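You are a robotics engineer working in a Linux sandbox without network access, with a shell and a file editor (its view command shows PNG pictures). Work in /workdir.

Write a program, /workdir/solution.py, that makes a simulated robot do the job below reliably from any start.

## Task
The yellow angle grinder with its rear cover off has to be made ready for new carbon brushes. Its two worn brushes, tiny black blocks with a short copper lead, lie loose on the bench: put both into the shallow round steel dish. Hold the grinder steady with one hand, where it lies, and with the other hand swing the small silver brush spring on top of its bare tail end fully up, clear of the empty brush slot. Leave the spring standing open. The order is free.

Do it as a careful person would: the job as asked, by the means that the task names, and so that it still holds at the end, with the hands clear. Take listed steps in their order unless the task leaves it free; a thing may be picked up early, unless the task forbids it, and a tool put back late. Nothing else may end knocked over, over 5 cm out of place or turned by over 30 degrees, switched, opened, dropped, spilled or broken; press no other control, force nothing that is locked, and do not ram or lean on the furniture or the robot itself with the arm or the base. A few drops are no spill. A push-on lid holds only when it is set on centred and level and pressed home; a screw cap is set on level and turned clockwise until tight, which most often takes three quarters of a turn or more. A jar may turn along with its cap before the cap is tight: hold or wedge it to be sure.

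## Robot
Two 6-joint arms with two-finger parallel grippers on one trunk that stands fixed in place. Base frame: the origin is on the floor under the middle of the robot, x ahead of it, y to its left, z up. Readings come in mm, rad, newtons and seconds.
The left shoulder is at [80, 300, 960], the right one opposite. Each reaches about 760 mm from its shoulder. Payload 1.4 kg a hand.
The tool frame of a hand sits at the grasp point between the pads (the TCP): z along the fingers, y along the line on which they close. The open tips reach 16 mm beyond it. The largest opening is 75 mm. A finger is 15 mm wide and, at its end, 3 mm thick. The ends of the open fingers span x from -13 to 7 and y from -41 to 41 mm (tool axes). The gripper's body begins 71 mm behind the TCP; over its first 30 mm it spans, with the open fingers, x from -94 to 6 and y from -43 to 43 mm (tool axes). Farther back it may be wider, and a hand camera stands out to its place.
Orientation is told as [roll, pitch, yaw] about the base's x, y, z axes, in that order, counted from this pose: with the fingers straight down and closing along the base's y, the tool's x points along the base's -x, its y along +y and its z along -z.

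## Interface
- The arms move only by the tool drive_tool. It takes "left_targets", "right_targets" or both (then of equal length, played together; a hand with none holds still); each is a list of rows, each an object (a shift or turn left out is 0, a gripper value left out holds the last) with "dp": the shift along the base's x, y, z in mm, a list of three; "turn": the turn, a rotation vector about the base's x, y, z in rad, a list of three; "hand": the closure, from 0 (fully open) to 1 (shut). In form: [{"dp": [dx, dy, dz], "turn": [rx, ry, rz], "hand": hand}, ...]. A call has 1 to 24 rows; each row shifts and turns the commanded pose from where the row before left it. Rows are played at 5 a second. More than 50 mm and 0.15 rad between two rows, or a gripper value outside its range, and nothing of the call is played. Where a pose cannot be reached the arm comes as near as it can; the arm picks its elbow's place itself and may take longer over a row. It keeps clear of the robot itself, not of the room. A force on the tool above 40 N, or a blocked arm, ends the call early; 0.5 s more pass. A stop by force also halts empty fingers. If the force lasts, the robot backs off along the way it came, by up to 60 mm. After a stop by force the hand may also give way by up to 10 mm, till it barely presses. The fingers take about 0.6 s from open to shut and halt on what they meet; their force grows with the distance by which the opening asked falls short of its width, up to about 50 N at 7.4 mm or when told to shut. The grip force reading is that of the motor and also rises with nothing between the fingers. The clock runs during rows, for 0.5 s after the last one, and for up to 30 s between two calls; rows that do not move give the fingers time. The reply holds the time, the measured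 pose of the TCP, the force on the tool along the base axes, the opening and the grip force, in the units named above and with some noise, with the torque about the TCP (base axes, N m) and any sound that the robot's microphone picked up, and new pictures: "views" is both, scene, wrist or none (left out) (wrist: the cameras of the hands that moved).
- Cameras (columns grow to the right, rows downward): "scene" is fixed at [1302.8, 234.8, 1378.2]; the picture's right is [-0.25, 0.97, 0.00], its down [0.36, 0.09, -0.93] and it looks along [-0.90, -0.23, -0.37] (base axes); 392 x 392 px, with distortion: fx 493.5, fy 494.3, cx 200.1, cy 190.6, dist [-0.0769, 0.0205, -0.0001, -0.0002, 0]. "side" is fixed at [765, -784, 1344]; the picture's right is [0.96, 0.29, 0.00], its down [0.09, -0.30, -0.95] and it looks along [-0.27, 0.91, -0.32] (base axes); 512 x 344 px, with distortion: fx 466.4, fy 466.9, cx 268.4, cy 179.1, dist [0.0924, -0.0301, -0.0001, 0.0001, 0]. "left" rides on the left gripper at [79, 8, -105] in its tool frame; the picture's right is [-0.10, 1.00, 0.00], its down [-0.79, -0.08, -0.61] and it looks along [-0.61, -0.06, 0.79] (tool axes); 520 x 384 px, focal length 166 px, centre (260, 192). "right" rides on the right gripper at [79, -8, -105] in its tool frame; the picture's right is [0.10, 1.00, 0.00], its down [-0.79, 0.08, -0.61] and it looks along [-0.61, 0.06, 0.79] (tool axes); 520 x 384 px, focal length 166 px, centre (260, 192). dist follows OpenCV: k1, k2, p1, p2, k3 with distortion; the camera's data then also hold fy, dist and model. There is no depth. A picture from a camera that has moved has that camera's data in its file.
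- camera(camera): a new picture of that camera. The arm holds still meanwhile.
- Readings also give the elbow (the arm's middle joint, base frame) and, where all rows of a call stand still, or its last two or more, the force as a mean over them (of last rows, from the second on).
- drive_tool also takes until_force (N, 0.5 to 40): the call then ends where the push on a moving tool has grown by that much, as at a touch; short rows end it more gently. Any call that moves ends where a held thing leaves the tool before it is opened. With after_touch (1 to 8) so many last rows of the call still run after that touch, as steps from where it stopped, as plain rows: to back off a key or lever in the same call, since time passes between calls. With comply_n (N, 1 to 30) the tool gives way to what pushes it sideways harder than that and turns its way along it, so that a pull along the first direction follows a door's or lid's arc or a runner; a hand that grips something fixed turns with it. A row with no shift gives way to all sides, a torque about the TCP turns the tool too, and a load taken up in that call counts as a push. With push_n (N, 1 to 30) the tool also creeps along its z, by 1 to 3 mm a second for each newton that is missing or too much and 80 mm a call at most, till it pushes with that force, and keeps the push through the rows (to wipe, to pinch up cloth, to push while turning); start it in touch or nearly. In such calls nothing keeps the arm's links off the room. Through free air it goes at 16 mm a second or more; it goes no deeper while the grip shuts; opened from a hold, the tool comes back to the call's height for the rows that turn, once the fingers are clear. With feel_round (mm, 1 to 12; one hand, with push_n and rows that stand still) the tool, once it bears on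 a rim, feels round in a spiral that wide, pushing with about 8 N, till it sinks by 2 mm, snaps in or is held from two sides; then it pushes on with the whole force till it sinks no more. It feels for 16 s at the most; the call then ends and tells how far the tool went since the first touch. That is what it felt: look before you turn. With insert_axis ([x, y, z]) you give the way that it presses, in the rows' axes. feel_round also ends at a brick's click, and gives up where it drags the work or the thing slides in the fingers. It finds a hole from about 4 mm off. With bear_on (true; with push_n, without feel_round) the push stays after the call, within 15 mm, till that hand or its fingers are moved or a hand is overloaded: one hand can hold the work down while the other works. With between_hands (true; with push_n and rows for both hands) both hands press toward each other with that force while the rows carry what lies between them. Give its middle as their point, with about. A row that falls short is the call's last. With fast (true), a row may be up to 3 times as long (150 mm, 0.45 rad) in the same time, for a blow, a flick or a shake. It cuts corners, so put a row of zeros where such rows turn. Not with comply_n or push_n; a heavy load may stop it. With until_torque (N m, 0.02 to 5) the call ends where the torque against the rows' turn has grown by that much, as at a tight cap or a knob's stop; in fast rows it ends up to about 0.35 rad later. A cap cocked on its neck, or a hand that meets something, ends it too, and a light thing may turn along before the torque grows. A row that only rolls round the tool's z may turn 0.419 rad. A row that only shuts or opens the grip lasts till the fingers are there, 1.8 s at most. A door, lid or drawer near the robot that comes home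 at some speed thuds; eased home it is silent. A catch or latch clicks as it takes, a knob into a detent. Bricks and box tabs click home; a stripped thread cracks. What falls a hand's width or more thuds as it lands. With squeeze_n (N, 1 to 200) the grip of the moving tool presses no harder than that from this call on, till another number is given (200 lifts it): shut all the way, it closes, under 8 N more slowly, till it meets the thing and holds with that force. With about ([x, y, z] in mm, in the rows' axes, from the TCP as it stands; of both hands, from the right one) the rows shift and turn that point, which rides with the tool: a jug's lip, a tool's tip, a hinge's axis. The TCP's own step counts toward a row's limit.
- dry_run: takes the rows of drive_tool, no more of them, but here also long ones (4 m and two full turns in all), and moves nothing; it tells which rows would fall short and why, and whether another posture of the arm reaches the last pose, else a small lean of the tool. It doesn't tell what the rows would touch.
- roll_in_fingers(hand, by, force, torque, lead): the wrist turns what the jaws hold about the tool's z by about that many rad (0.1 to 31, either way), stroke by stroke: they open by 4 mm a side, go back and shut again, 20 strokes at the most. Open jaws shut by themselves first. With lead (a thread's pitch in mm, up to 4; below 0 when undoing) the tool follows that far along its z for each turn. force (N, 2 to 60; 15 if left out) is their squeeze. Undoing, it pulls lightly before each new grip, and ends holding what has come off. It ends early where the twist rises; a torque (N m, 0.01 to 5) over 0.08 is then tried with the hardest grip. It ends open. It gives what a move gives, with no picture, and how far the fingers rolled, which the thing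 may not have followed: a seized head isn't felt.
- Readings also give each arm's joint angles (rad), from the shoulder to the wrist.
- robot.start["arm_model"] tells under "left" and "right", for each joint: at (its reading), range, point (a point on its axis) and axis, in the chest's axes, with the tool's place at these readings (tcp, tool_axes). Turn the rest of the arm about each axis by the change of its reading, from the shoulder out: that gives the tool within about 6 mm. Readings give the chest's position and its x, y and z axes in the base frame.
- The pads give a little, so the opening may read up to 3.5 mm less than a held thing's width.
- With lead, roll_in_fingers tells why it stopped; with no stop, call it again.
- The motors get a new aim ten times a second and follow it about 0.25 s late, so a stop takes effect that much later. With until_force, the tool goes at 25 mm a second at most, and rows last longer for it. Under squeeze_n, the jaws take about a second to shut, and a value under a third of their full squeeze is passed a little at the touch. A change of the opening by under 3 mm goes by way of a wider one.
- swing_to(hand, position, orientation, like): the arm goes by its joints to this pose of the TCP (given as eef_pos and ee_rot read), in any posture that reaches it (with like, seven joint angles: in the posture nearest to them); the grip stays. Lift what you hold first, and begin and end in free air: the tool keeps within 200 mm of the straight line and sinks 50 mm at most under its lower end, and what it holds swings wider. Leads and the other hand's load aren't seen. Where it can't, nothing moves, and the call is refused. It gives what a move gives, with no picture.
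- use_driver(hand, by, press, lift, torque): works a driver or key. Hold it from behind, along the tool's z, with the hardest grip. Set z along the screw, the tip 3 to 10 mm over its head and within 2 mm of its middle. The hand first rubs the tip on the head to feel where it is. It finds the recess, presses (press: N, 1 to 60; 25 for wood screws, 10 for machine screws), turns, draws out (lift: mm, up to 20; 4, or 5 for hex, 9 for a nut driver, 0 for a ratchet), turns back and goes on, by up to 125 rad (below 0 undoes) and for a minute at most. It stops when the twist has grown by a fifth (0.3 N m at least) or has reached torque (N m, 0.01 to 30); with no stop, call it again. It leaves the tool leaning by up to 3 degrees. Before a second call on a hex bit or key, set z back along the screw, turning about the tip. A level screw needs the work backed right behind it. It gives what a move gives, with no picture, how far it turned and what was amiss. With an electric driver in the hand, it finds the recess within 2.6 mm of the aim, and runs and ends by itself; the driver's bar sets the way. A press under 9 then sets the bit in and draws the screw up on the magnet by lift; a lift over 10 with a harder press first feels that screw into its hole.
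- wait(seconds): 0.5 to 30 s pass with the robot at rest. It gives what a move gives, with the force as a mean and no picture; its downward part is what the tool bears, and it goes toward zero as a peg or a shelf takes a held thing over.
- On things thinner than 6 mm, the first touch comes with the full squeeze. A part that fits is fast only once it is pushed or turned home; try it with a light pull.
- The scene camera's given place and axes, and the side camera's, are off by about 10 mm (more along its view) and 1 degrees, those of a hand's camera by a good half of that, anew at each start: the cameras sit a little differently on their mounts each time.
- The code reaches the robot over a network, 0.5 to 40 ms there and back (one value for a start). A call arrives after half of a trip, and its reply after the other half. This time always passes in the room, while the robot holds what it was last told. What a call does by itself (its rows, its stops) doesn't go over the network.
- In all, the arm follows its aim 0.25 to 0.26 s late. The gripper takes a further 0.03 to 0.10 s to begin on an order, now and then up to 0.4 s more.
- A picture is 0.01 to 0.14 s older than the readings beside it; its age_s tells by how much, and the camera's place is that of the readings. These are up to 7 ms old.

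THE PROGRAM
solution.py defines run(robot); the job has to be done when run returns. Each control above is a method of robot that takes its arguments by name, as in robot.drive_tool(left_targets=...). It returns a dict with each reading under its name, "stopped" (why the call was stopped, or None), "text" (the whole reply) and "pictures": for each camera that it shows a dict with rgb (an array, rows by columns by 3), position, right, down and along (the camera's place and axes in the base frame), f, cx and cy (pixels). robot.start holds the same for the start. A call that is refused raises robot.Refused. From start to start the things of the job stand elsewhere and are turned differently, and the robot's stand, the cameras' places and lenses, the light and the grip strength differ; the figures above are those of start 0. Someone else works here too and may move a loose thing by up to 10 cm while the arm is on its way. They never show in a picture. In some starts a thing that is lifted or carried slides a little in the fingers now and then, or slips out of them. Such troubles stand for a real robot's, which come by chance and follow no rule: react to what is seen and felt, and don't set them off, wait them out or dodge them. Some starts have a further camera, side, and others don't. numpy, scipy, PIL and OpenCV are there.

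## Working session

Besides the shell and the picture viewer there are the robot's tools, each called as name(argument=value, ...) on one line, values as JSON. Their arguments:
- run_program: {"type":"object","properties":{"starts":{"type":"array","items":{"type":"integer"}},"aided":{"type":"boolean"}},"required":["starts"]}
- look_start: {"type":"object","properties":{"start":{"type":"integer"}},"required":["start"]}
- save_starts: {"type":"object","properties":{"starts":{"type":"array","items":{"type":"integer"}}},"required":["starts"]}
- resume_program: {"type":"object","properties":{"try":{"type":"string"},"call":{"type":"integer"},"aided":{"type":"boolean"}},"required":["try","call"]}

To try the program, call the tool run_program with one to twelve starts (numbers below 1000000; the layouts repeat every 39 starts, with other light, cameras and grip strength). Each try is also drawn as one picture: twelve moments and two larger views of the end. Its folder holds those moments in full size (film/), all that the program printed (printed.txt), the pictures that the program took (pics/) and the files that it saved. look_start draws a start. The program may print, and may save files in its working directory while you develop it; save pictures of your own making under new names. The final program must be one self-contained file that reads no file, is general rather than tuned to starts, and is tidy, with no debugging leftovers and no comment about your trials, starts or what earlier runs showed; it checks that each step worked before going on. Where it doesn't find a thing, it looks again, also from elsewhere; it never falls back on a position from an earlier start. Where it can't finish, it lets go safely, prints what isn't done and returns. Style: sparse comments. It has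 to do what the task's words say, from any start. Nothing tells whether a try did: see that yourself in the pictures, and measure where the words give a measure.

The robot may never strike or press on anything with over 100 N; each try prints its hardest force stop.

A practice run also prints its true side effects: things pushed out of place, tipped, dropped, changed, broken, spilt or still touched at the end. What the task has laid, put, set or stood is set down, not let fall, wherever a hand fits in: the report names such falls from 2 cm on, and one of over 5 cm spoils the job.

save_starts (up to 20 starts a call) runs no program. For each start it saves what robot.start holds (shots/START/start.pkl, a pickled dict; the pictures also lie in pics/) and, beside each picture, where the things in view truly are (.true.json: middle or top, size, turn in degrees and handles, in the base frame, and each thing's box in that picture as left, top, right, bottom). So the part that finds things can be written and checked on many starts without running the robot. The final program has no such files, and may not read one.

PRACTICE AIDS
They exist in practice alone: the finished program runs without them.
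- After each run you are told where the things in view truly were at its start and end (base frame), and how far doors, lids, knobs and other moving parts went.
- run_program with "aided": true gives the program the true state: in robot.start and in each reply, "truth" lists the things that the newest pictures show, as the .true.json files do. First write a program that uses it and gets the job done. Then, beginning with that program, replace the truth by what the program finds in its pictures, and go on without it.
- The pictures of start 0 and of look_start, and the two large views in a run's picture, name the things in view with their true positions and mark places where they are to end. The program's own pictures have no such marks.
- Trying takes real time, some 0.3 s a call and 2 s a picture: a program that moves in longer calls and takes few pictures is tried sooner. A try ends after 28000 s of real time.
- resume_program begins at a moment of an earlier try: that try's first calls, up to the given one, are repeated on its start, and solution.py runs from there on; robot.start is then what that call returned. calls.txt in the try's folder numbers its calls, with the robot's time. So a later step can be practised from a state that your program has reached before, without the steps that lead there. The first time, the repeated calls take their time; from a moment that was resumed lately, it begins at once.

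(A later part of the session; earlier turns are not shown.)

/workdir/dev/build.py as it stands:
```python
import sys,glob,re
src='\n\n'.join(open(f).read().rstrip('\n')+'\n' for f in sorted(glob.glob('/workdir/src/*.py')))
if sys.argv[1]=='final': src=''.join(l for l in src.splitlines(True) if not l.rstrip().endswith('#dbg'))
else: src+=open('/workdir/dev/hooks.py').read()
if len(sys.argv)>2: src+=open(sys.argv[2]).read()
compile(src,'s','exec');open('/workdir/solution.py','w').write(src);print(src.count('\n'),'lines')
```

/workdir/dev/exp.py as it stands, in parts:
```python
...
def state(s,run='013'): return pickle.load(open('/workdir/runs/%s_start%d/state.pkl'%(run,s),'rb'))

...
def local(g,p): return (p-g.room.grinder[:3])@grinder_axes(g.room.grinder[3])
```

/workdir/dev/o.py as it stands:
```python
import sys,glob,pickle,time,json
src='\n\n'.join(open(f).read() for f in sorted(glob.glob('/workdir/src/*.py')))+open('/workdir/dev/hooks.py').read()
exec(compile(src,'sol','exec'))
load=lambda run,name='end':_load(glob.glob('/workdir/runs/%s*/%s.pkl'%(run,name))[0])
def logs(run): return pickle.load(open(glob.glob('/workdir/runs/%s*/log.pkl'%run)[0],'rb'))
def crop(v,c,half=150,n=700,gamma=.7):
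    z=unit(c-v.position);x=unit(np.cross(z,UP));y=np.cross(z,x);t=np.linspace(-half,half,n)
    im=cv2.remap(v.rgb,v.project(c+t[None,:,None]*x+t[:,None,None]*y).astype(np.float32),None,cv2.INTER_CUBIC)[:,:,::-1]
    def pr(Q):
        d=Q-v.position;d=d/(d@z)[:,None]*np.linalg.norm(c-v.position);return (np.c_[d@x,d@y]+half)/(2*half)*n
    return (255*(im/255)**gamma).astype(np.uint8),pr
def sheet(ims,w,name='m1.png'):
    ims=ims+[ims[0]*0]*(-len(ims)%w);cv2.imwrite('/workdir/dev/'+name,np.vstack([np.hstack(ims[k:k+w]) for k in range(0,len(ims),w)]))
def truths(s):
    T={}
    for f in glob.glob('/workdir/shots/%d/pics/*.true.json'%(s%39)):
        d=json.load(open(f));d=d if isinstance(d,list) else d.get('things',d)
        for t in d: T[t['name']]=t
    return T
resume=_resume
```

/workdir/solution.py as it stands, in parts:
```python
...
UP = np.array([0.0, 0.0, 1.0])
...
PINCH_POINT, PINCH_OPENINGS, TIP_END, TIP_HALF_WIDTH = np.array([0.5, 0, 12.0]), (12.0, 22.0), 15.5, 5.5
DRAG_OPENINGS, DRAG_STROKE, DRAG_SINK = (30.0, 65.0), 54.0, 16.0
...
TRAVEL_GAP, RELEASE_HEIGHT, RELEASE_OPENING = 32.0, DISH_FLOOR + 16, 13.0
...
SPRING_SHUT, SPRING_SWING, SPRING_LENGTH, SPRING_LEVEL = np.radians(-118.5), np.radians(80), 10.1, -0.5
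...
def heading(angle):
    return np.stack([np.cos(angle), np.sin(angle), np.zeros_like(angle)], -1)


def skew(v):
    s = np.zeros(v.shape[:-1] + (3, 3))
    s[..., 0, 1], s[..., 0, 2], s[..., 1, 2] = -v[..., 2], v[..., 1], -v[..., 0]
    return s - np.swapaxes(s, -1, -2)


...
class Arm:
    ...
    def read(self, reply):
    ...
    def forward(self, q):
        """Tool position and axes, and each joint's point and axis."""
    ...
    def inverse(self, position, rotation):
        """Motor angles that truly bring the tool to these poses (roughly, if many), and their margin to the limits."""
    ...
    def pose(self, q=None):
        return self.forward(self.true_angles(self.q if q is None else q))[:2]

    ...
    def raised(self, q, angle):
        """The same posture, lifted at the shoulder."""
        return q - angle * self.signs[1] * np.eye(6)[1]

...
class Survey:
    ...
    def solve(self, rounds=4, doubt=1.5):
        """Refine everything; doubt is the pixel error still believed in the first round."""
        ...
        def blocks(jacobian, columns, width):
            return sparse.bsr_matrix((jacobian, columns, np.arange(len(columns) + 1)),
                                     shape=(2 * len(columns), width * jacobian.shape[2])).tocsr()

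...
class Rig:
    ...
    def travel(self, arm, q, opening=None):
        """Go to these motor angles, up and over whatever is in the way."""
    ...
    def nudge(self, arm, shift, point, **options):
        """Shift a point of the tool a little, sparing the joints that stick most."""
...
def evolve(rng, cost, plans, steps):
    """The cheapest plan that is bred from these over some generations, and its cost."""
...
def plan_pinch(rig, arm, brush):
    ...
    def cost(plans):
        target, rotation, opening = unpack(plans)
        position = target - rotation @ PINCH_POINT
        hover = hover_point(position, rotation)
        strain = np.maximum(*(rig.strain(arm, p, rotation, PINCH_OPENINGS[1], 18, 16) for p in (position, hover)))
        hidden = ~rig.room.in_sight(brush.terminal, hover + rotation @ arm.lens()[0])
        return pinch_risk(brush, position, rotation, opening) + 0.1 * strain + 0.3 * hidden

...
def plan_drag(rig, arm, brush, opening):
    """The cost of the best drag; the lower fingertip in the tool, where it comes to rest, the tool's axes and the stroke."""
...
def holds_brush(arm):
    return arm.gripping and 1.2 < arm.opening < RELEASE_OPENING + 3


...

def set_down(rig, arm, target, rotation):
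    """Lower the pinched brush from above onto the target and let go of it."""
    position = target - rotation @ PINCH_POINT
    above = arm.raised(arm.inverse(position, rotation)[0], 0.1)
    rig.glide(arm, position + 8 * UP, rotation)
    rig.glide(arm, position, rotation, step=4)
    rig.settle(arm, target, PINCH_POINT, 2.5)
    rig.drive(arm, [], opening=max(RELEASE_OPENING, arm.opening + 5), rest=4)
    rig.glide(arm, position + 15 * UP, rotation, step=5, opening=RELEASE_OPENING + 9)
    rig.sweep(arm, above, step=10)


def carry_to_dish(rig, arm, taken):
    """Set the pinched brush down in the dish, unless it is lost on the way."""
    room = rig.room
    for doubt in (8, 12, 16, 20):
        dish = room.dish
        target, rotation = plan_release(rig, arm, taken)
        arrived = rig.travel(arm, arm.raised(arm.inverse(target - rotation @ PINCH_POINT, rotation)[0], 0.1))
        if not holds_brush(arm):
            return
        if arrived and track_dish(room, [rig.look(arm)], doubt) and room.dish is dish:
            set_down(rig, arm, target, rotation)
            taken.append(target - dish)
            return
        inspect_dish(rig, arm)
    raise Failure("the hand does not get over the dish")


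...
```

```bash
cd /workdir && grep -n "least_squares\|minimize\|SPRING_SWING\|\.force\b" src/*.py dev/hooks.py dev/verf.py dev/o.py | cut -c1-200; sed -n 1,64p solution.py; awk 'length>120 {print NR": "length}' solution.py | tr '\n' ' '
```

```text
src/a_core.py:11:from scipy.optimize import least_squares, minimize
src/a_core.py:52:SPRING_SHUT, SPRING_SWING, SPRING_LENGTH, SPRING_LEVEL = np.radians(-118.5), np.radians(80), 10.1, -0.5
src/a_core.py:157:        self.force = np.array(reply[self.name + "_force"])
src/f_brush.py:138:    print("dragged", arm.locate(tip) - rest, arm.force, np.degrees(arm.aim - arm.q))  #dbg
src/g_spring.py:54:            print("hold", arm.pose()[0] - position, arm.force, arm.opening, rig.reply[arm.name + "_finger_force"])  #dbg
"""Put the worn brushes into the dish, then hold the grinder and open its brush spring.

All lengths are in mm and all angles in rad.  The arms' readings are off by
several degrees, so each arm is calibrated against its own camera as it goes.
"""
import functools

import cv2
import numpy as np
from scipy import ndimage, signal, sparse
from scipy.optimize import least_squares, minimize
from scipy.sparse.csgraph import connected_components
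from scipy.spatial import cKDTree
from scipy.spatial.transform import Rotation

UP = np.array([0.0, 0.0, 1.0])
FINGERS_DOWN = np.diag([-1.0, 1.0, -1.0])
MAX_OPENING, PUSH_OPENING, FINGER_SPHERES, UNKNOWNS = 75.0, 26.0, 46, 21
# Along a finger: z, half its thickness, and the x of its slanted edge.
FINGER_SECTIONS = [(13, 2, -7), (7, 2.5, -10), (0, 3.2, -13), (-8, 4, -20), (-17, 5, -30), (-27, 6.3, -42),
                   (-38, 7.7, -55), (-50, 9.2, -70), (-62, 11, -86)]
FINGERTIP_OUTLINE = np.array([[-5.5, 0, 14.3], [5.5, 0.3, 15.3], [5.5, 2.5, 15.3], [7.5, 6, -4.7]])

PINCH_POINT, PINCH_OPENINGS, TIP_END, TIP_HALF_WIDTH = np.array([0.5, 0, 12.0]), (12.0, 22.0), 15.5, 5.5
DRAG_OPENINGS, DRAG_STROKE, DRAG_SINK = (30.0, 65.0), 54.0, 16.0
# The lean at which the back of the lower finger lies level.
FINGER_LEVEL = 1.45
# The cost of a plan that cannot be carried out.
BARRED = 100.0

WORKSPACE = (260, -560), (900, 520)
# First looks of the right hand, mirrored for the left: bearing, reach and height; swing, lean and roll.
LOOKS = [(0.3, 350, 1120, -0.7, 1.3, -1.0), (0.1, 470, 1100, 0.6, 0.6, -1.2), (0.1, 510, 1110, 0.3, 0.6, -1.5),
         (0.0, 660, 1120, 0.5, 1.3, -1.1), (0.5, 540, 1110, -0.2, 0.8, -1.5), (0.45, 500, 1100, 0.0, 0.7, 0.0),
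         (0.4, 510, 1120, -0.6, 0.7, 1.3), (0.7, 510, 1120, -0.3, 1.2, 1.5), (0.0, 380, 1110, 0.6, 0.7, 1.5)]
DISH_RADIUS, DISH_HEIGHT, DISH_FLOOR = 74.0, 41.0, 14.0
TRAVEL_GAP, RELEASE_HEIGHT, RELEASE_OPENING = 32.0, DISH_FLOOR + 16, 13.0
# Weights of the log colours, and the limits of their sum.
MATERIALS = {"brass": ([0.9, 0.7, -0.9], (-0.3, 1)), "gold": ([0, 1, -1], (-0.1, 0.6)),
             "carbon": ([-1.2, -0.4, 0.6], (-0.1, 0.8)), "copper": ([1, -1.25, 0.25], (0, 1))}
# The brushes, from the middle of the terminal: the block's middle, its half size, and the course of the lead.
BRUSH_FORMS = [([-7.6, 0, -10.7], [4, 2.5, 2], [[-6.5, 0, -8.7], [-6.3, 0, -2.3], [-4.8, 0, -0.3], [-2.5, 0, 0]]),
               ([-8.8, 0, -8.1], [5.3, 2.5, 4], [[-3.5, 0, -7.1], [-1.8, 0, -6.7], [-0.2, 0, -5.1], [0.2, 0, -2.5]])]
TERMINAL_HALF_SIZE, TERMINAL_WIDTH = np.array([1.9, 2.4, 1.9]), 5.4

# The grinder's frame: the origin is the top of the spring's post, y runs toward the gear head.
GRINDER_TILT, POST_HEIGHT = np.radians(8.6), 53.0
GRINDER_AXIS = np.array([-5.0, 0.0, -25.5])
BODY_SECTIONS = np.array([[-60, 17, 28], [-40, 18, 30], [-20, 20, 32], [15, 33, 33], [32, 33, 33],
                          [50, 33, 33], [68, 33, 33], [82, 33, 33], [114, 35, 42]], float)
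BODY_END, HEAD_GRIP = 123.0, (-5, 182, -15)
SPRING_SHUT, SPRING_SWING, SPRING_LENGTH, SPRING_LEVEL = np.radians(-118.5), np.radians(80), 10.1, -0.5
SPRING_OPEN, PUSH_END, FINGERTIP_THICKNESS = np.radians(74), 7.3, 2.8
# Patches on top of the tail: x from and to, y from and to, z, and how much red they show.
HOLDER_PATCHES = [(-9, 0, -5.8, -5.7, -2.8, 1), (-9, 0, -15.8, -15.7, -2.8, 1), (-9, -8.9, -14.4, -6, -2.8, 1),
                  (-0.5, -0.4, -14.4, -6, -2.8, 1), (-7.15, -2, -13.8, -7, -2.8, 0), (-8.4, -1, -17.8, -17.7, -2.8, 0),
                  (-11, -10.9, -14.4, -6, -2.8, 0), (1.5, 1.6, -14.4, -6, -2.8, 0), (-0.3, 0, 0, 0.1, 0, 1)]
TAIL_PATCHES = HOLDER_PATCHES + [(-18.5, -16, -26, 1, -4.3, 1), (6, 8.5, -22, 1, -4.3, 1), (-20, 10, -27.5, -26, -7, 1),
                                 (-13, 3, -22, -19, -6.8, 0), (-8, -4, -3, 0, -6, 0)]


class Failure(Exception):
    """A step could not be carried out."""

297: 126 437: 121 492: 122 500: 122 587: 122 1004: 125 1016: 133 1200: 125 1206: 125 1224: 123 1314: 129 1317: 132 1394: 126 1445: 121 1462: 130 
```

```bash
cd /workdir && awk 'length>120 {print NR": "$0}' solution.py
```

```text
297:         self.tool_position, self.tool_rotation, points, axes = arm.forward(self.q + self.errors @ arm.calibration + self.play)
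437:         i = np.nonzero((likeness.argmax(0)[j] == np.arange(len(j))) & (1 - best < 0.62 * (1 - second)) & (best > 0.9))[0]
492:             by_ray = (axes[:, :2] - local[:, :2, None] / depth[:, None] * axes[:, 2:]) * (weight * focal / depth)[:, None]
500:                 cameras = blocks(np.concatenate([-by_ray * state[track, 2, None, None], by_ray @ skew(ray)], 2), index, n)
587:         relief = ndimage.maximum_filter(np.where(solid, relief, 0), 2)[::2, ::2][:self.area.shape[0], :self.area.shape[1]]
1004:         change = 0.7 * self.EASE * (jacobian.T @ np.linalg.solve(jacobian * self.EASE @ jacobian.T + 300 * np.eye(3), shift))
1016:             if sizes[-1] < tolerance * max(1, len(sizes) / 12) or stuck or not self.nudge(arm, error * min(1, 8 / sizes[-1]), point):
1200:     best, least = evolve(rng, cost, plans[np.argsort(-leeway, kind="stable")[:6000]], [1.5, 1.5, 1.5, 0.12, 0.08, 0.15, 2.5])
1206:     """The cost of the best drag; the lower fingertip in the tool, where it comes to rest, the tool's axes and the stroke."""
1224:         swept = ((np.abs(aside) < 13) & (np.abs(along + plans[:, 3:] - DRAG_STROKE / 2 - 5) < DRAG_STROKE / 2 + 12)).sum(1)
1314:     target = np.r_[room.dish[:2], room.bench] + radius[:, None] * heading(bearing) + np.outer(RELEASE_HEIGHT + extra.clip(0), UP)
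1317:     cost += 0.2 * (radius / 36) ** 2 + (extra.clip(0) / 12) ** 2 + 0.03 * np.linalg.norm(rotation - arm.pose()[1], axis=(1, 2)) ** 2
1394:             known = [k for k, (_, place, wide) in enumerate(self.leads) if not wide and np.linalg.norm(terminal - place) < 15]
1445:             drag_cost, drag = min((plan_drag(rig, arm, brush, opening) for opening in DRAG_OPENINGS), key=lambda p: p[0])
1462:             if holds_brush(arm) and rig.travel(arm, arm.raised(arm.inverse(pinch[0] - pinch[1] @ PINCH_POINT, pinch[1])[0], 0.1)):
```

```bash
cd /workdir && python - <<'E'
import glob
R=[
("from scipy.optimize import least_squares, minimize\n",""),
("SPRING_SHUT, SPRING_SWING, SPRING_LENGTH, SPRING_LEVEL = np.radians(-118.5), np.radians(80), 10.1, -0.5","SPRING_SHUT, SPRING_LENGTH, SPRING_LEVEL = np.radians(-118.5), 10.1, -0.5"),
('self.force = np.array(reply[self.name + "_force"])\n','self.force = np.array(reply[self.name + "_force"])  #dbg\n'),
("        self.tool_position, self.tool_rotation, points, axes = arm.forward(self.q + self.errors @ arm.calibration + self.play)",
 "        true_angles = self.q + self.errors @ arm.calibration + self.play\n        self.tool_position, self.tool_rotation, points, axes = arm.forward(true_angles)"),
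("        i = np.nonzero((likeness.argmax(0)[j] == np.arange(len(j))) & (1 - best < 0.62 * (1 - second)) & (best > 0.9))[0]",
 "        mutual = likeness.argmax(0)[j] == np.arange(len(j))\n        i = np.nonzero(mutual & (1 - best < 0.62 * (1 - second)) & (best > 0.9))[0]"),
("            by_ray = (axes[:, :2] - local[:, :2, None] / depth[:, None] * axes[:, 2:]) * (weight * focal / depth)[:, None]",
 "            by_ray = ((axes[:, :2] - local[:, :2, None] / depth[:, None] * axes[:, 2:])\n                      * (weight * focal / depth)[:, None])"),
("                cameras = blocks(np.concatenate([-by_ray * state[track, 2, None, None], by_ray @ skew(ray)], 2), index, n)",
 "                by_own_pose = np.concatenate([-by_ray * state[track, 2, None, None], by_ray @ skew(ray)], 2)\n                cameras = blocks(by_own_pose, index, n)"),
("        change = 0.7 * self.EASE * (jacobian.T @ np.linalg.solve(jacobian * self.EASE @ jacobian.T + 300 * np.eye(3), shift))",
 "        damped = jacobian * self.EASE @ jacobian.T + 300 * np.eye(3)\n        change = 0.7 * self.EASE * (jacobian.T @ np.linalg.solve(damped, shift))"),
("            if sizes[-1] < tolerance * max(1, len(sizes) / 12) or stuck or not self.nudge(arm, error * min(1, 8 / sizes[-1]), point):",
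 "            close = sizes[-1] < tolerance * max(1, len(sizes) / 12)\n            if close or stuck or not self.nudge(arm, error * min(1, 8 / sizes[-1]), point):"),
('    best, least = evolve(rng, cost, plans[np.argsort(-leeway, kind="stable")[:6000]], [1.5, 1.5, 1.5, 0.12, 0.08, 0.15, 2.5])',
 '    plans = plans[np.argsort(-leeway, kind="stable")[:6000]]\n    best, least = evolve(rng, cost, plans, [1.5, 1.5, 1.5, 0.12, 0.08, 0.15, 2.5])'),
("the lower fingertip in the tool, where it comes to rest, the tool's axes and the stroke.","the lower fingertip in the tool, where it rests, the tool's axes and the stroke."),
("        swept = ((np.abs(aside) < 13) & (np.abs(along + plans[:, 3:] - DRAG_STROKE / 2 - 5) < DRAG_STROKE / 2 + 12)).sum(1)",
 "        passed = np.abs(along + plans[:, 3:] - DRAG_STROKE / 2 - 5) < DRAG_STROKE / 2 + 12\n        swept = (passed & (np.abs(aside) < 13)).sum(1)"),
("    target = np.r_[room.dish[:2], room.bench] + radius[:, None] * heading(bearing) + np.outer(RELEASE_HEIGHT + extra.clip(0), UP)",
 "    target = np.r_[room.dish[:2], room.bench] + radius[:, None] * heading(bearing)\n    target[:, 2] += RELEASE_HEIGHT + extra.clip(0)"),
("    cost += 0.2 * (radius / 36) ** 2 + (extra.clip(0) / 12) ** 2 + 0.03 * np.linalg.norm(rotation - arm.pose()[1], axis=(1, 2)) ** 2",
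 "    cost += 0.2 * (radius / 36) ** 2 + (extra.clip(0) / 12) ** 2\n    cost += 0.03 * np.linalg.norm(rotation - arm.pose()[1], axis=(1, 2)) ** 2"),
("            known = [k for k, (_, place, wide) in enumerate(self.leads) if not wide and np.linalg.norm(terminal - place) < 15]",
 "            known = [k for k, (_, place, wide) in enumerate(self.leads)\n                     if not wide and np.linalg.norm(terminal - place) < 15]"),
("            drag_cost, drag = min((plan_drag(rig, arm, brush, opening) for opening in DRAG_OPENINGS), key=lambda p: p[0])",
 "            drags = [plan_drag(rig, arm, brush, opening) for opening in DRAG_OPENINGS]\n            drag_cost, drag = min(drags, key=lambda option: option[0])"),
("            if holds_brush(arm) and rig.travel(arm, arm.raised(arm.inverse(pinch[0] - pinch[1] @ PINCH_POINT, pinch[1])[0], 0.1)):",
 "            if holds_brush(arm) and rig.travel(arm, posture_over(arm, *pinch)):"),
("arrived = rig.travel(arm, arm.raised(arm.inverse(target - rotation @ PINCH_POINT, rotation)[0], 0.1))","arrived = rig.travel(arm, posture_over(arm, target, rotation))"),
("""    position = target - rotation @ PINCH_POINT
    above = arm.raised(arm.inverse(position, rotation)[0], 0.1)
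""","""    position, above = target - rotation @ PINCH_POINT, posture_over(arm, target, rotation)
"""),
("def set_down(rig, arm, target, rotation):","def posture_over(arm, target, rotation):\n    return arm.raised(arm.inverse(target - rotation @ PINCH_POINT, rotation)[0], 0.1)\n\n\ndef set_down(rig, arm, target, rotation):"),
]
F={f:open(f).read() for f in sorted(glob.glob('src/*.py'))}
for a,b in R:
    hits=[f for f in F if a in F[f]]
    assert len(hits)==1 and F[hits[0]].count(a)==1,(a,hits)
    F[hits[0]]=F[hits[0]].replace(a,b)
for f in F: open(f,'w').write(F[f])
E
python dev/build.py final; awk 'length>120' solution.py | wc -l; grep -nw "mutual\|by_own_pose\|damped\|close\|true_angles\|passed\|drags" solution.py | cut -c1-110
python - <<'E'
import ast,builtins,symtable
s=open('/workdir/solution.py').read()
g={};exec(compile(s,'s','exec'),g)
def walk(t):
    for x in t.get_symbols():
        if x.is_global() and x.is_referenced() and x.get_name() not in g and not hasattr(builtins,x.get_name()): print('undefined',t.get_name(),x.get_name())
    for c in t.get_children(): walk(c)
walk(symtable.symtable(s,'s','exec'));print('checked')
E
cp -r src dev/src_v13; cp solution.py dev/final_v13.py; cat dev/verf.py | head -30
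```

```text
1681 lines
1
200:                q = q + np.clip(0.85 * (wanted - self.true_angles(q)), -0.04, 0.04)
215:    def true_angles(self, q):
219:        return self.forward(self.true_angles(self.q if q is None else q))[:2]
295:        true_angles = self.q + self.errors @ arm.calibration + self.play
296:        self.tool_position, self.tool_rotation, points, axes = arm.forward(true_angles)
436:        mutual = likeness.argmax(0)[j] == np.arange(len(j))
437:        i = np.nonzero(mutual & (1 - best < 0.62 * (1 - second)) & (best > 0.9))[0]
501:                by_own_pose = np.concatenate([-by_ray * state[track, 2, None, None], by_ray @ skew(ray)], 
502:                cameras = blocks(by_own_pose, index, n)
731:    """The grinder's pose from close pictures of its brush holder, and how well the holder fits."""
797:    """A brush as fitted to close pictures, how much the thing is like one, and the solid points of things
1004:        position, rotation, points, axes = arm.forward(arm.true_angles(arm.q))
1006:        damped = jacobian * self.EASE @ jacobian.T + 300 * np.eye(3)
1007:        change = 0.7 * self.EASE * (jacobian.T @ np.linalg.solve(damped, shift))
1019:            close = sizes[-1] < tolerance * max(1, len(sizes) / 12)
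1020:            if close or stuck or not self.nudge(arm, error * min(1, 8 / sizes[-1]), point):
1051:        """Motor angles for a close, open view of the target from a direction unlike the given ones."""
1229:        passed = np.abs(along + plans[:, 3:] - DRAG_STROKE / 2 - 5) < DRAG_STROKE / 2 + 12
1230:        swept = (passed & (np.abs(aside) < 13)).sum(1)
1457:            drags = [plan_drag(rig, arm, brush, opening) for opening in DRAG_OPENINGS]
1458:            drag_cost, drag = min(drags, key=lambda option: option[0])
1612:    """Place the grinder by close looks at its tail; return the spring's angle, or 0 if that is unclear."
checked
import sys,os
exec(open('/workdir/dev/o.py').read())
def mk(f):
    j=json.load(open(f));v=object.__new__(View)
    v.rgb=cv2.imread(f[:-5]+'.png')[:,:,::-1].copy();v.f=j['f'];v.centre=np.array([j['cx'],j['cy']])-.5
    v.position=np.array(j['position']);v.rotation=np.array([j[k] for k in('right','down','along')]).T;v.free=np.full(v.rgb.shape[:2],255,np.uint8)
    return v
ims=[]
for run in sys.argv[1:]:
    for d in sorted(glob.glob('/workdir/runs/%s*'%run)):
        s=int(d.split('start')[1]);G=np.array([v for k,v in truths(s)['angle grinder'].items() if 'middle' in k or 'cent' in k][0])
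        pose=np.r_[G+[4,-58,12],0.]
        fs=sorted(glob.glob(d+'/pics/*.json'),key=lambda f:int(os.path.basename(f).split('_')[0]))
        R=[]
        for f in fs[-3:]:
            v=mk(f)
            g=pose+np.c_[grid(np.arange(-20,21,1.5),np.arange(-20,21,1.5),[-8,0,8],[0])]
            p,fit=climb(lambda P:tail_score([v],P,TAIL_PATCHES),g[tail_score([v],g,TAIL_PATCHES).argmax()],[1,1,1,.03],6,100)
            R.append((fit,v,p))
        R.sort(key=lambda r:-r[0])
        print(os.path.basename(d),[(round(f,2),round(np.degrees(spring_angle([v],p)[0]))) for f,v,p in R],open(d+'/printed.txt').read()[:150].strip())
        fit,v,p=min(R[:2],key=lambda r:np.linalg.norm(r[1].position-r[2][:3])/max(.2,unit(r[1].position-r[2][:3])[2])**.5)
        c=on_grinder(p,[[-2,-6,0]])[0]
        t=np.linspace(-22,22,220)
        im=cv2.remap(v.rgb,v.project(c+t[None,:,None]*[1,0,0]-t[:,None,None]*[0,1,0]).astype(np.float32),None,cv2.INTER_CUBIC)[:,:,::-1]
        im=(255*(im/255)**.7).astype(np.uint8);cv2.putText(im,str(s),(3,14),0,.5,(0,0,255),1);ims.append(im)
sheet(ims,min(5,len(ims)))
```

```bash
cd /workdir && python - <<'E'
p='src/b_room.py';s=open(p).read()
a="        relief = ndimage.maximum_filter(np.where(solid, relief, 0), 2)[::2, ::2][:self.area.shape[0], :self.area.shape[1]]"
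assert a in s
s=s.replace(a,"        relief = ndimage.maximum_filter(np.where(solid, relief, 0), 2)[::2, ::2]\n        relief = relief[:self.area.shape[0], :self.area.shape[1]]")
open(p,'w').write(s)
E
python dev/build.py final; awk 'length>120' solution.py | wc -l; rm -r dev/src_v13; cp -r src dev/src_v13; cp solution.py dev/final_v13.py
```

```text
1682 lines
0
```

run_program(starts=[394,395,396,397,398,399])

```text
start 394: the program ran to its end; ended at 429 s after 280 calls; force stops 0; side effects: none; picture: runs/102_start394/film.png
truly, at the start (base frame, mm): worn carbon brush middle [611.0, -174.0, 927.0], turned 20.0 degrees; steel parts dish middle [665.0, 30.0, 941.0], turned -90.0 degrees; used carbon brush middle [650.0, -126.0, 927.0], turned -90.0 degrees; angle grinder middle [531.0, 132.0, 959.0], turned 0.0 degrees; guard clamp lever middle [509.0, 271.0, 955.0], turned to -0.0 degrees (shut 0.0, open 70.0); solder spool middle [509.0, 392.0, 938.0], turned -90.0 degrees; rear cover middle [530.0, -291.0, 950.0], turned 1.0 degrees; worn grinding disc middle [530.0, 248.0, 938.0], turned -90.0 degrees; disc guard middle [540.0, 219.0, 940.0], turned to -0.0 degrees (shut -40.0, open 40.0); spindle lock button middle [520.0, 207.0, 1002.0], slid to -0.0 (shut 0.0, open 4.0); cover screw middle [519.0, -458.0, 923.0], turned -140.0 degrees; cross-head screwdriver middle [519.0, -113.0, 928.0], turned -66.0 degrees; grinder switch middle [565.0, 121.0, 963.0], slid to -0.0 (shut 0.0, open 12.0); grinder cord middle [629.0, -381.0, 929.0]; tape measure middle [635.0, 381.0, 937.0], turned -87.0 degrees; side handle middle [464.0, 610.0, 941.0], turned 172.0 degrees
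truly, at the end (base frame, mm): worn carbon brush middle [691.0, 10.0, 939.0], turned 72.0 degrees; steel parts dish middle [665.0, 29.0, 941.0], turned -91.0 degrees; used carbon brush middle [676.0, 40.0, 941.0], turned -131.0 degrees; angle grinder middle [531.0, 132.0, 959.0], turned 1.0 degrees; spindle lock button middle [520.0, 207.0, 1002.0], slid to -0.0 (shut 0.0, open 4.0); guard clamp lever middle [509.0, 271.0, 955.0], turned to -0.0 degrees (shut 0.0, open 70.0); rear cover middle [530.0, -290.0, 950.0], turned 2.0 degrees; worn grinding disc middle [529.0, 248.0, 938.0], turned -89.0 degrees; solder spool middle [509.0, 392.0, 938.0], turned -90.0 degrees; disc guard middle [540.0, 219.0, 940.0], turned to -0.0 degrees (shut -40.0, open 40.0); cross-head screwdriver middle [519.0, -112.0, 928.0], turned -67.0 degrees; tape lock slider middle [599.0, 384.0, 937.0], slid to 0.0 (shut 0.0, open 6.0); tape hook middle [603.0, 398.0, 937.0], slid to -0.0 (shut 0.0, open 48.0); grinder switch middle [566.0, 121.0, 963.0], slid to -0.0 (shut 0.0, open 12.0); tape measure middle [635.0, 381.0, 937.0], turned -87.0 degrees; grinder cord middle [629.0, -380.0, 928.0]
truly, parts that move: guard clamp lever turns from 0 (shut) to 70 (open) degrees: -0 at the start, -0 to -0 on the way, -0 at the end; disc guard turns from -40 (shut) to 40 (open) degrees: -0 at the start, -0 to -0 on the way, -0 at the end; spindle lock button slides from 0 (shut) to 4 (open) mm: -0 at the start, -0 to -0 on the way, -0 at the end; grinder switch slides from 0 (shut) to 12 (open) mm: -0 at the start, -0 to -0 on the way, -0 at the end; tape lock slider slides from 0 (shut) to 6 (open) mm: 0 at the start, 0 to 0 on the way, 0 at the end; brush box flap turns from 0 (shut) to 130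 (open) degrees: -0 at the start, -0 to -0 on the way, -0 at the end; spare switch rocker turns from -10 (shut) to 10 (open) degrees: -10 at the start, -10 to -10 on the way, -10 at the end; upper brush spring turns from 0 (shut) to 80 (open) degrees: 0 at the start, 0 to 80 on the way, 80 at the end

start 395: the program ran to its end; ended at 454 s after 317 calls; force stops 0; side effects: none; picture: runs/102_start395/film.png
truly, at the start (base frame, mm): worn carbon brush middle [603.0, -135.0, 927.0], turned 107.0 degrees; steel parts dish middle [672.0, -3.0, 941.0], turned 89.0 degrees; used carbon brush middle [650.0, -126.0, 927.0], turned -90.0 degrees; angle grinder middle [531.0, 132.0, 959.0], turned 0.0 degrees; solder spool middle [509.0, 392.0, 938.0], turned -90.0 degrees; rear cover middle [530.0, -291.0, 950.0], turned 1.0 degrees; worn grinding disc middle [530.0, 248.0, 938.0], turned -90.0 degrees; disc guard middle [540.0, 219.0, 940.0], turned to -0.0 degrees (shut -40.0, open 40.0); spindle lock button middle [520.0, 207.0, 1002.0], slid to -0.0 (shut 0.0, open 4.0); cover screw middle [519.0, -458.0, 923.0], turned -140.0 degrees; cross-head screwdriver middle [519.0, -113.0, 928.0], turned -66.0 degrees; tape hook middle [603.0, 398.0, 937.0], slid to -0.0 (shut 0.0, open 48.0); grinder switch middle [565.0, 121.0, 963.0], slid to -0.0 (shut 0.0, open 12.0); grinder cord middle [629.0, -381.0, 929.0]; tape measure middle [635.0, 381.0, 937.0], turned -87.0 degrees; side handle middle [464.0, 610.0, 941.0], turned 172.0 degrees
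truly, at the end (base frame, mm): worn carbon brush middle [645.0, -15.0, 939.0], turned -150.0 degrees; steel parts dish middle [672.0, -3.0, 941.0], turned 89.0 degrees; used carbon brush middle [679.0, 2.0, 941.0], turned -92.0 degrees; angle grinder middle [531.0, 132.0, 959.0], turned 1.0 degrees; spindle lock button middle [520.0, 207.0, 1002.0], slid to -0.0 (shut 0.0, open 4.0); guard clamp lever middle [509.0, 271.0, 955.0], turned to -0.0 degrees (shut 0.0, open 70.0); rear cover middle [530.0, -291.0, 950.0], turned 1.0 degrees; worn grinding disc middle [530.0, 247.0, 938.0], turned -90.0 degrees; solder spool middle [509.0, 392.0, 938.0], turned -90.0 degrees; disc guard middle [540.0, 218.0, 940.0], turned to 0.0 degrees (shut -40.0, open 40.0); cross-head screwdriver middle [519.0, -113.0, 928.0], turned -66.0 degrees; tape lock slider middle [599.0, 384.0, 937.0], slid to 0.0 (shut 0.0, open 6.0); tape hook middle [603.0, 398.0, 937.0], slid to -0.0 (shut 0.0, open 48.0); grinder switch middle [566.0, 121.0, 963.0], slid to -0.0 (shut 0.0, open 12.0); tape measure middle [635.0, 381.0, 937.0], turned -87.0 degrees; grinder cord middle [629.0, -381.0, 929.0]
truly, parts that move: disc guard turns from -40 (shut) to 40 (open) degrees: -0 at the start, -0 to -0 on the way, 0 at the end; spindle lock button slides from 0 (shut) to 4 (open) mm: -0 at the start, -0 to -0 on the way, -0 at the end; tape hook slides from 0 (shut) to 48 (open) mm: -0 at the start, -0 to -0 on the way, -0 at the end; grinder switch slides from 0 (shut) to 12 (open) mm: -0 at the start, -0 to -0 on the way, -0 at the end; guard clamp lever turns from 0 (shut) to 70 (open) degrees: -0 at the start, -0 to -0 on the way, -0 at the end; tape lock slider slides from 0 (shut) to 6 (open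) mm: 0 at the start, 0 to 0 on the way, 0 at the end; brush box flap turns from 0 (shut) to 130 (open) degrees: -0 at the start, -0 to -0 on the way, -0 at the end; spare switch rocker turns from -10 (shut) to 10 (open) degrees: -10 at the start, -10 to -10 on the way, -10 at the end

start 396: the program ran to its end; ended at 509 s after 344 calls; force stops 0; side effects: none; picture: runs/102_start396/film.png
truly, at the start (base frame, mm): worn carbon brush middle [657.0, -236.0, 927.0], turned -79.0 degrees; steel parts dish middle [674.0, -2.0, 941.0], turned -94.0 degrees; used carbon brush middle [650.0, -176.0, 927.0], turned -90.0 degrees; angle grinder middle [531.0, 82.0, 959.0], turned 0.0 degrees; solder spool middle [509.0, 342.0, 938.0], turned -90.0 degrees; rear cover middle [530.0, -341.0, 950.0], turned 1.0 degrees; worn grinding disc middle [530.0, 198.0, 938.0], turned -90.0 degrees; cross-head screwdriver middle [519.0, -163.0, 928.0], turned -66.0 degrees; disc guard middle [540.0, 169.0, 940.0], turned to -0.0 degrees (shut -40.0, open 40.0); spindle lock button middle [520.0, 157.0, 1002.0], slid to -0.0 (shut 0.0, open 4.0); cover screw middle [519.0, -508.0, 923.0], turned -140.0 degrees; side handle middle [464.0, 560.0, 941.0], turned 172.0 degrees; soldering gun middle [587.0, 557.0, 936.0], turned -103.0 degrees; tape measure middle [635.0, 331.0, 937.0], turned -87.0 degrees; grinder cord middle [629.0, -431.0, 929.0]; grinder switch middle [565.0, 71.0, 963.0], slid to -0.0 (shut 0.0, open 12.0)
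truly, at the end (base frame, mm): worn carbon brush middle [696.0, -26.0, 939.0], turned 49.0 degrees; steel parts dish middle [674.0, -2.0, 941.0], turned -94.0 degrees; used carbon brush middle [668.0, 8.0, 941.0], turned -67.0 degrees; angle grinder middle [531.0, 82.0, 959.0], turned 0.0 degrees; rear cover middle [530.0, -340.0, 950.0], turned 2.0 degrees; guard clamp lever middle [509.0, 221.0, 955.0], turned to -0.0 degrees (shut 0.0, open 70.0); solder spool middle [509.0, 342.0, 938.0], turned -90.0 degrees; spindle lock button middle [520.0, 157.0, 1002.0], slid to -0.0 (shut 0.0, open 4.0); cross-head screwdriver middle [519.0, -162.0, 928.0], turned -67.0 degrees; worn grinding disc middle [530.0, 198.0, 938.0], turned -90.0 degrees; disc guard middle [540.0, 169.0, 940.0], turned to -0.0 degrees (shut -40.0, open 40.0); tape lock slider middle [599.0, 334.0, 937.0], slid to 0.0 (shut 0.0, open 6.0); tape hook middle [603.0, 348.0, 937.0], slid to -0.0 (shut 0.0, open 48.0); tape measure middle [635.0, 331.0, 937.0], turned -87.0 degrees; soldering gun middle [587.0, 557.0, 936.0], turned -103.0 degrees; grinder cord middle [629.0, -430.0, 928.0]
truly, parts that move: disc guard turns from -40 (shut) to 40 (open) degrees: -0 at the start, -0 to -0 on the way, -0 at the end; spindle lock button slides from 0 (shut) to 4 (open) mm: -0 at the start, -0 to -0 on the way, -0 at the end; grinder switch slides from 0 (shut) to 12 (open) mm: -0 at the start, -0 to -0 on the way, -0 at the end; guard clamp lever turns from 0 (shut) to 70 (open) degrees: -0 at the start, -0 to -0 on the way, -0 at the end; tape lock slider slides from 0 (shut) to 6 (open) mm: 0 at the start, 0 to 0 on the way, 0 at the end; tape hook slides from 0 (shut) to 48 (open) mm: -0 at the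 start, -0 to -0 on the way, -0 at the end; spare switch rocker turns from -10 (shut) to 10 (open) degrees: -10 at the start, -10 to -10 on the way, -10 at the end; brush box flap turns from 0 (shut) to 130 (open) degrees: -0 at the start, -0 to -0 on the way, -0 at the end

start 397: the program ran to its end; ended at 456 s after 298 calls; force stops 0; side effects: none; picture: runs/102_start397/film.png
truly, at the start (base frame, mm): worn carbon brush middle [597.0, -132.0, 927.0], turned -174.0 degrees; steel parts dish middle [676.0, -21.0, 941.0], turned 89.0 degrees; used carbon brush middle [650.0, -176.0, 927.0], turned -90.0 degrees; angle grinder middle [531.0, 82.0, 959.0], turned 0.0 degrees; solder spool middle [509.0, 342.0, 938.0], turned -90.0 degrees; guard clamp lever middle [509.0, 221.0, 955.0], turned to -0.0 degrees (shut 0.0, open 70.0); rear cover middle [530.0, -341.0, 950.0], turned 1.0 degrees; worn grinding disc middle [530.0, 198.0, 938.0], turned -90.0 degrees; grinder spindle middle [530.0, 197.0, 940.0], turned to 0.0 degrees (shut 0.0, open 360.0); cross-head screwdriver middle [519.0, -163.0, 928.0], turned -66.0 degrees; disc guard middle [540.0, 169.0, 940.0], turned to -0.0 degrees (shut -40.0, open 40.0); spindle lock button middle [520.0, 157.0, 1002.0], slid to -0.0 (shut 0.0, open 4.0); cover screw middle [519.0, -508.0, 923.0], turned -140.0 degrees; side handle middle [464.0, 560.0, 941.0], turned 172.0 degrees; soldering gun middle [587.0, 557.0, 936.0], turned -103.0 degrees; tape measure middle [635.0, 331.0, 937.0], turned -87.0 degrees
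truly, at the end (base frame, mm): worn carbon brush middle [655.0, -49.0, 939.0], turned -153.0 degrees; steel parts dish middle [676.0, -21.0, 941.0], turned 89.0 degrees; used carbon brush middle [672.0, -9.0, 941.0], turned -85.0 degrees; angle grinder middle [531.0, 82.0, 959.0], turned 0.0 degrees; rear cover middle [530.0, -340.0, 950.0], turned 2.0 degrees; guard clamp lever middle [510.0, 221.0, 955.0], turned to -0.0 degrees (shut 0.0, open 70.0); solder spool middle [509.0, 342.0, 938.0], turned -90.0 degrees; spindle lock button middle [520.0, 157.0, 1002.0], slid to -0.0 (shut 0.0, open 4.0); worn grinding disc middle [530.0, 198.0, 938.0], turned -90.0 degrees; cross-head screwdriver middle [519.0, -162.0, 928.0], turned -67.0 degrees; disc guard middle [540.0, 168.0, 940.0], turned to -0.0 degrees (shut -40.0, open 40.0); tape lock slider middle [599.0, 334.0, 937.0], slid to 0.0 (shut 0.0, open 6.0); tape hook middle [603.0, 348.0, 937.0], slid to -0.0 (shut 0.0, open 48.0); tape measure middle [635.0, 331.0, 937.0], turned -87.0 degrees; soldering gun middle [587.0, 557.0, 936.0], turned -103.0 degrees; cover screw middle [519.0, -508.0, 923.0], turned -140.0 degrees
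truly, parts that move: guard clamp lever turns from 0 (shut) to 70 (open) degrees: -0 at the start, -0 to -0 on the way, -0 at the end; grinder spindle turns from 0 (shut) to 360 (open) degrees: 0 at the start, 0 to 0 on the way, 0 at the end; disc guard turns from -40 (shut) to 40 (open) degrees: -0 at the start, -0 to -0 on the way, -0 at the end; spindle lock button slides from 0 (shut) to 4 (open) mm: -0 at the start, -0 to -0 on the way, -0 at the end; grinder switch slides from 0 (shut) to 12 (open) mm: -0 at the start, -0 to -0 on the way, -0 at the end; tape lock slider slides from 0 (shut) to 6 (open) mm: 0 at the start, 0 to 0 on the way, 0 at the end; tape hook slides from 0 (shut) to 48 (open) mm: -0 at the start, -0 to -0 on the way, -0 at the end; spare switch rocker turns from -10 (shut) to 10 (open) degrees: -10 at the start, -10 to -10 on the way, -10 at the end

start 398: the program ran to its end; ended at 507 s after 354 calls; force stops 0; side effects: none; picture: runs/102_start398/film.png
truly, at the start (base frame, mm): worn carbon brush middle [641.0, -166.0, 927.0], turned 20.0 degrees; steel parts dish middle [673.0, 35.0, 941.0], turned 91.0 degrees; used carbon brush middle [650.0, -126.0, 927.0], turned -90.0 degrees; angle grinder middle [531.0, 132.0, 959.0], turned 0.0 degrees; guard clamp lever middle [509.0, 271.0, 955.0], turned to -0.0 degrees (shut 0.0, open 70.0); solder spool middle [509.0, 392.0, 938.0], turned -90.0 degrees; rear cover middle [530.0, -291.0, 950.0], turned 1.0 degrees; worn grinding disc middle [530.0, 248.0, 938.0], turned -90.0 degrees; disc guard middle [540.0, 219.0, 940.0], turned to -0.0 degrees (shut -40.0, open 40.0); spindle lock button middle [520.0, 207.0, 1002.0], slid to -0.0 (shut 0.0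, open 4.0); cross-head screwdriver middle [519.0, -113.0, 928.0], turned -66.0 degrees; tape lock slider middle [599.0, 384.0, 937.0], slid to 0.0 (shut 0.0, open 6.0); tape hook middle [603.0, 398.0, 937.0], slid to -0.0 (shut 0.0, open 48.0); grinder switch middle [565.0, 121.0, 963.0], slid to -0.0 (shut 0.0, open 12.0); grinder cord middle [629.0, -381.0, 929.0]; tape measure middle [635.0, 381.0, 937.0], turned -87.0 degrees
truly, at the end (base frame, mm): worn carbon brush middle [660.0, 47.0, 939.0], turned 49.0 degrees; steel parts dish middle [672.0, 32.0, 941.0], turned 87.0 degrees; used carbon brush middle [693.0, 20.0, 937.0], turned -96.0 degrees; angle grinder middle [531.0, 132.0, 959.0], turned 0.0 degrees; spindle lock button middle [520.0, 207.0, 1002.0], slid to -0.0 (shut 0.0, open 4.0); guard clamp lever middle [510.0, 271.0, 955.0], turned to -0.0 degrees (shut 0.0, open 70.0); rear cover middle [530.0, -290.0, 950.0], turned 2.0 degrees; worn grinding disc middle [530.0, 248.0, 938.0], turned -90.0 degrees; solder spool middle [509.0, 392.0, 938.0], turned -90.0 degrees; disc guard middle [540.0, 219.0, 940.0], turned to 0.0 degrees (shut -40.0, open 40.0); tape lock slider middle [599.0, 384.0, 937.0], slid to 0.0 (shut 0.0, open 6.0); cross-head screwdriver middle [519.0, -112.0, 928.0], turned -67.0 degrees; tape hook middle [603.0, 398.0, 937.0], slid to -0.0 (shut 0.0, open 48.0); grinder switch middle [565.0, 121.0, 963.0], slid to -0.0 (shut 0.0, open 12.0); tape measure middle [635.0, 381.0, 937.0], turned -87.0 degrees; grinder cord middle [629.0, -380.0, 928.0]
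truly, parts that move: guard clamp lever turns from 0 (shut) to 70 (open) degrees: -0 at the start, -0 to -0 on the way, -0 at the end; disc guard turns from -40 (shut) to 40 (open) degrees: -0 at the start, -0 to -0 on the way, 0 at the end; spindle lock button slides from 0 (shut) to 4 (open) mm: -0 at the start, -0 to -0 on the way, -0 at the end; tape lock slider slides from 0 (shut) to 6 (open) mm: 0 at the start, 0 to 0 on the way, 0 at the end; tape hook slides from 0 (shut) to 48 (open) mm: -0 at the start, -0 to -0 on the way, -0 at the end; grinder switch slides from 0 (shut) to 12 (open) mm: -0 at the start, -0 to -0 on the way, -0 at the end; brush box flap turns from 0 (shut) to 130 (open) degrees: -0 at the start, -0 to -0 on the way, -0 at the end; spare switch rocker turns from -10 (shut) to 10 (open) degrees: -10 at the start, -10 to -10 on the way, -10 at the end

start 399: the program ran to its end; ended at 398 s after 278 calls; force stops 0; side effects: none; picture: runs/102_start399/film.png
truly, at the start (base frame, mm): worn carbon brush middle [651.0, -185.0, 927.0], turned 40.0 degrees; steel parts dish middle [665.0, -70.0, 941.0], turned -90.0 degrees; used carbon brush middle [650.0, -226.0, 927.0], turned -90.0 degrees; angle grinder middle [531.0, 32.0, 959.0], turned 0.0 degrees; solder spool middle [509.0, 292.0, 938.0], turned -90.0 degrees; cross-head screwdriver middle [519.0, -213.0, 928.0], turned -66.0 degrees; rear cover middle [530.0, -391.0, 950.0], turned 1.0 degrees; guard clamp lever middle [509.0, 171.0, 955.0], turned to -0.0 degrees (shut 0.0, open 70.0); side handle middle [464.0, 510.0, 941.0], turned 172.0 degrees; flange nut middle [530.0, 148.0, 933.0], turned -90.0 degrees; worn grinding disc middle [530.0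, 148.0, 938.0], turned -90.0 degrees; grinder spindle middle [530.0, 147.0, 940.0], turned to 0.0 degrees (shut 0.0, open 360.0); soldering gun middle [587.0, 507.0, 936.0], turned -103.0 degrees; disc guard middle [540.0, 119.0, 940.0], turned to -0.0 degrees (shut -40.0, open 40.0); spindle lock button middle [520.0, 107.0, 1002.0], slid to -0.0 (shut 0.0, open 4.0); tape measure middle [635.0, 281.0, 937.0], turned -87.0 degrees
truly, at the end (base frame, mm): worn carbon brush middle [636.0, -46.0, 939.0], turned -20.0 degrees; steel parts dish middle [665.0, -70.0, 941.0], turned -90.0 degrees; used carbon brush middle [658.0, -38.0, 939.0], turned 95.0 degrees; angle grinder middle [531.0, 32.0, 959.0], turned 0.0 degrees; upper brush spring middle [542.0, -39.0, 973.0], turned to 80.0 degrees (shut 0.0, open 80.0); solder spool middle [509.0, 292.0, 938.0], turned -90.0 degrees; rear cover middle [530.0, -391.0, 950.0], turned 1.0 degrees; cross-head screwdriver middle [519.0, -213.0, 928.0], turned -66.0 degrees; guard clamp lever middle [509.0, 171.0, 955.0], turned to -0.0 degrees (shut 0.0, open 70.0); spindle lock button middle [520.0, 107.0, 1002.0], slid to -0.0 (shut 0.0, open 4.0); tape lock slider middle [599.0, 284.0, 937.0], slid to 0.0 (shut 0.0, open 6.0); tape hook middle [603.0, 298.0, 937.0], slid to -0.0 (shut 0.0, open 48.0); worn grinding disc middle [530.0, 148.0, 938.0], turned -90.0 degrees; soldering gun middle [587.0, 507.0, 936.0], turned -103.0 degrees; tape measure middle [635.0, 281.0, 937.0], turned -87.0 degrees; disc guard middle [540.0, 119.0, 940.0], turned to -0.0 degrees (shut -40.0, open 40.0)
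truly, parts that move: guard clamp lever turns from 0 (shut) to 70 (open) degrees: -0 at the start, -0 to -0 on the way, -0 at the end; grinder spindle turns from 0 (shut) to 360 (open) degrees: 0 at the start, 0 to 0 on the way, 0 at the end; disc guard turns from -40 (shut) to 40 (open) degrees: -0 at the start, -0 to -0 on the way, -0 at the end; spindle lock button slides from 0 (shut) to 4 (open) mm: -0 at the start, -0 to -0 on the way, -0 at the end; grinder switch slides from 0 (shut) to 12 (open) mm: -0 at the start, -0 to -0 on the way, -0 at the end; tape lock slider slides from 0 (shut) to 6 (open) mm: 0 at the start, 0 to 0 on the way, 0 at the end; tape hook slides from 0 (shut) to 48 (open) mm: -0 at the start, -0 to -0 on the way, -0 at the end; spare switch rocker turns from -10 (shut) to 10 (open) degrees: -10 at the start, -10 to -10 on the way, -10 at the end
```

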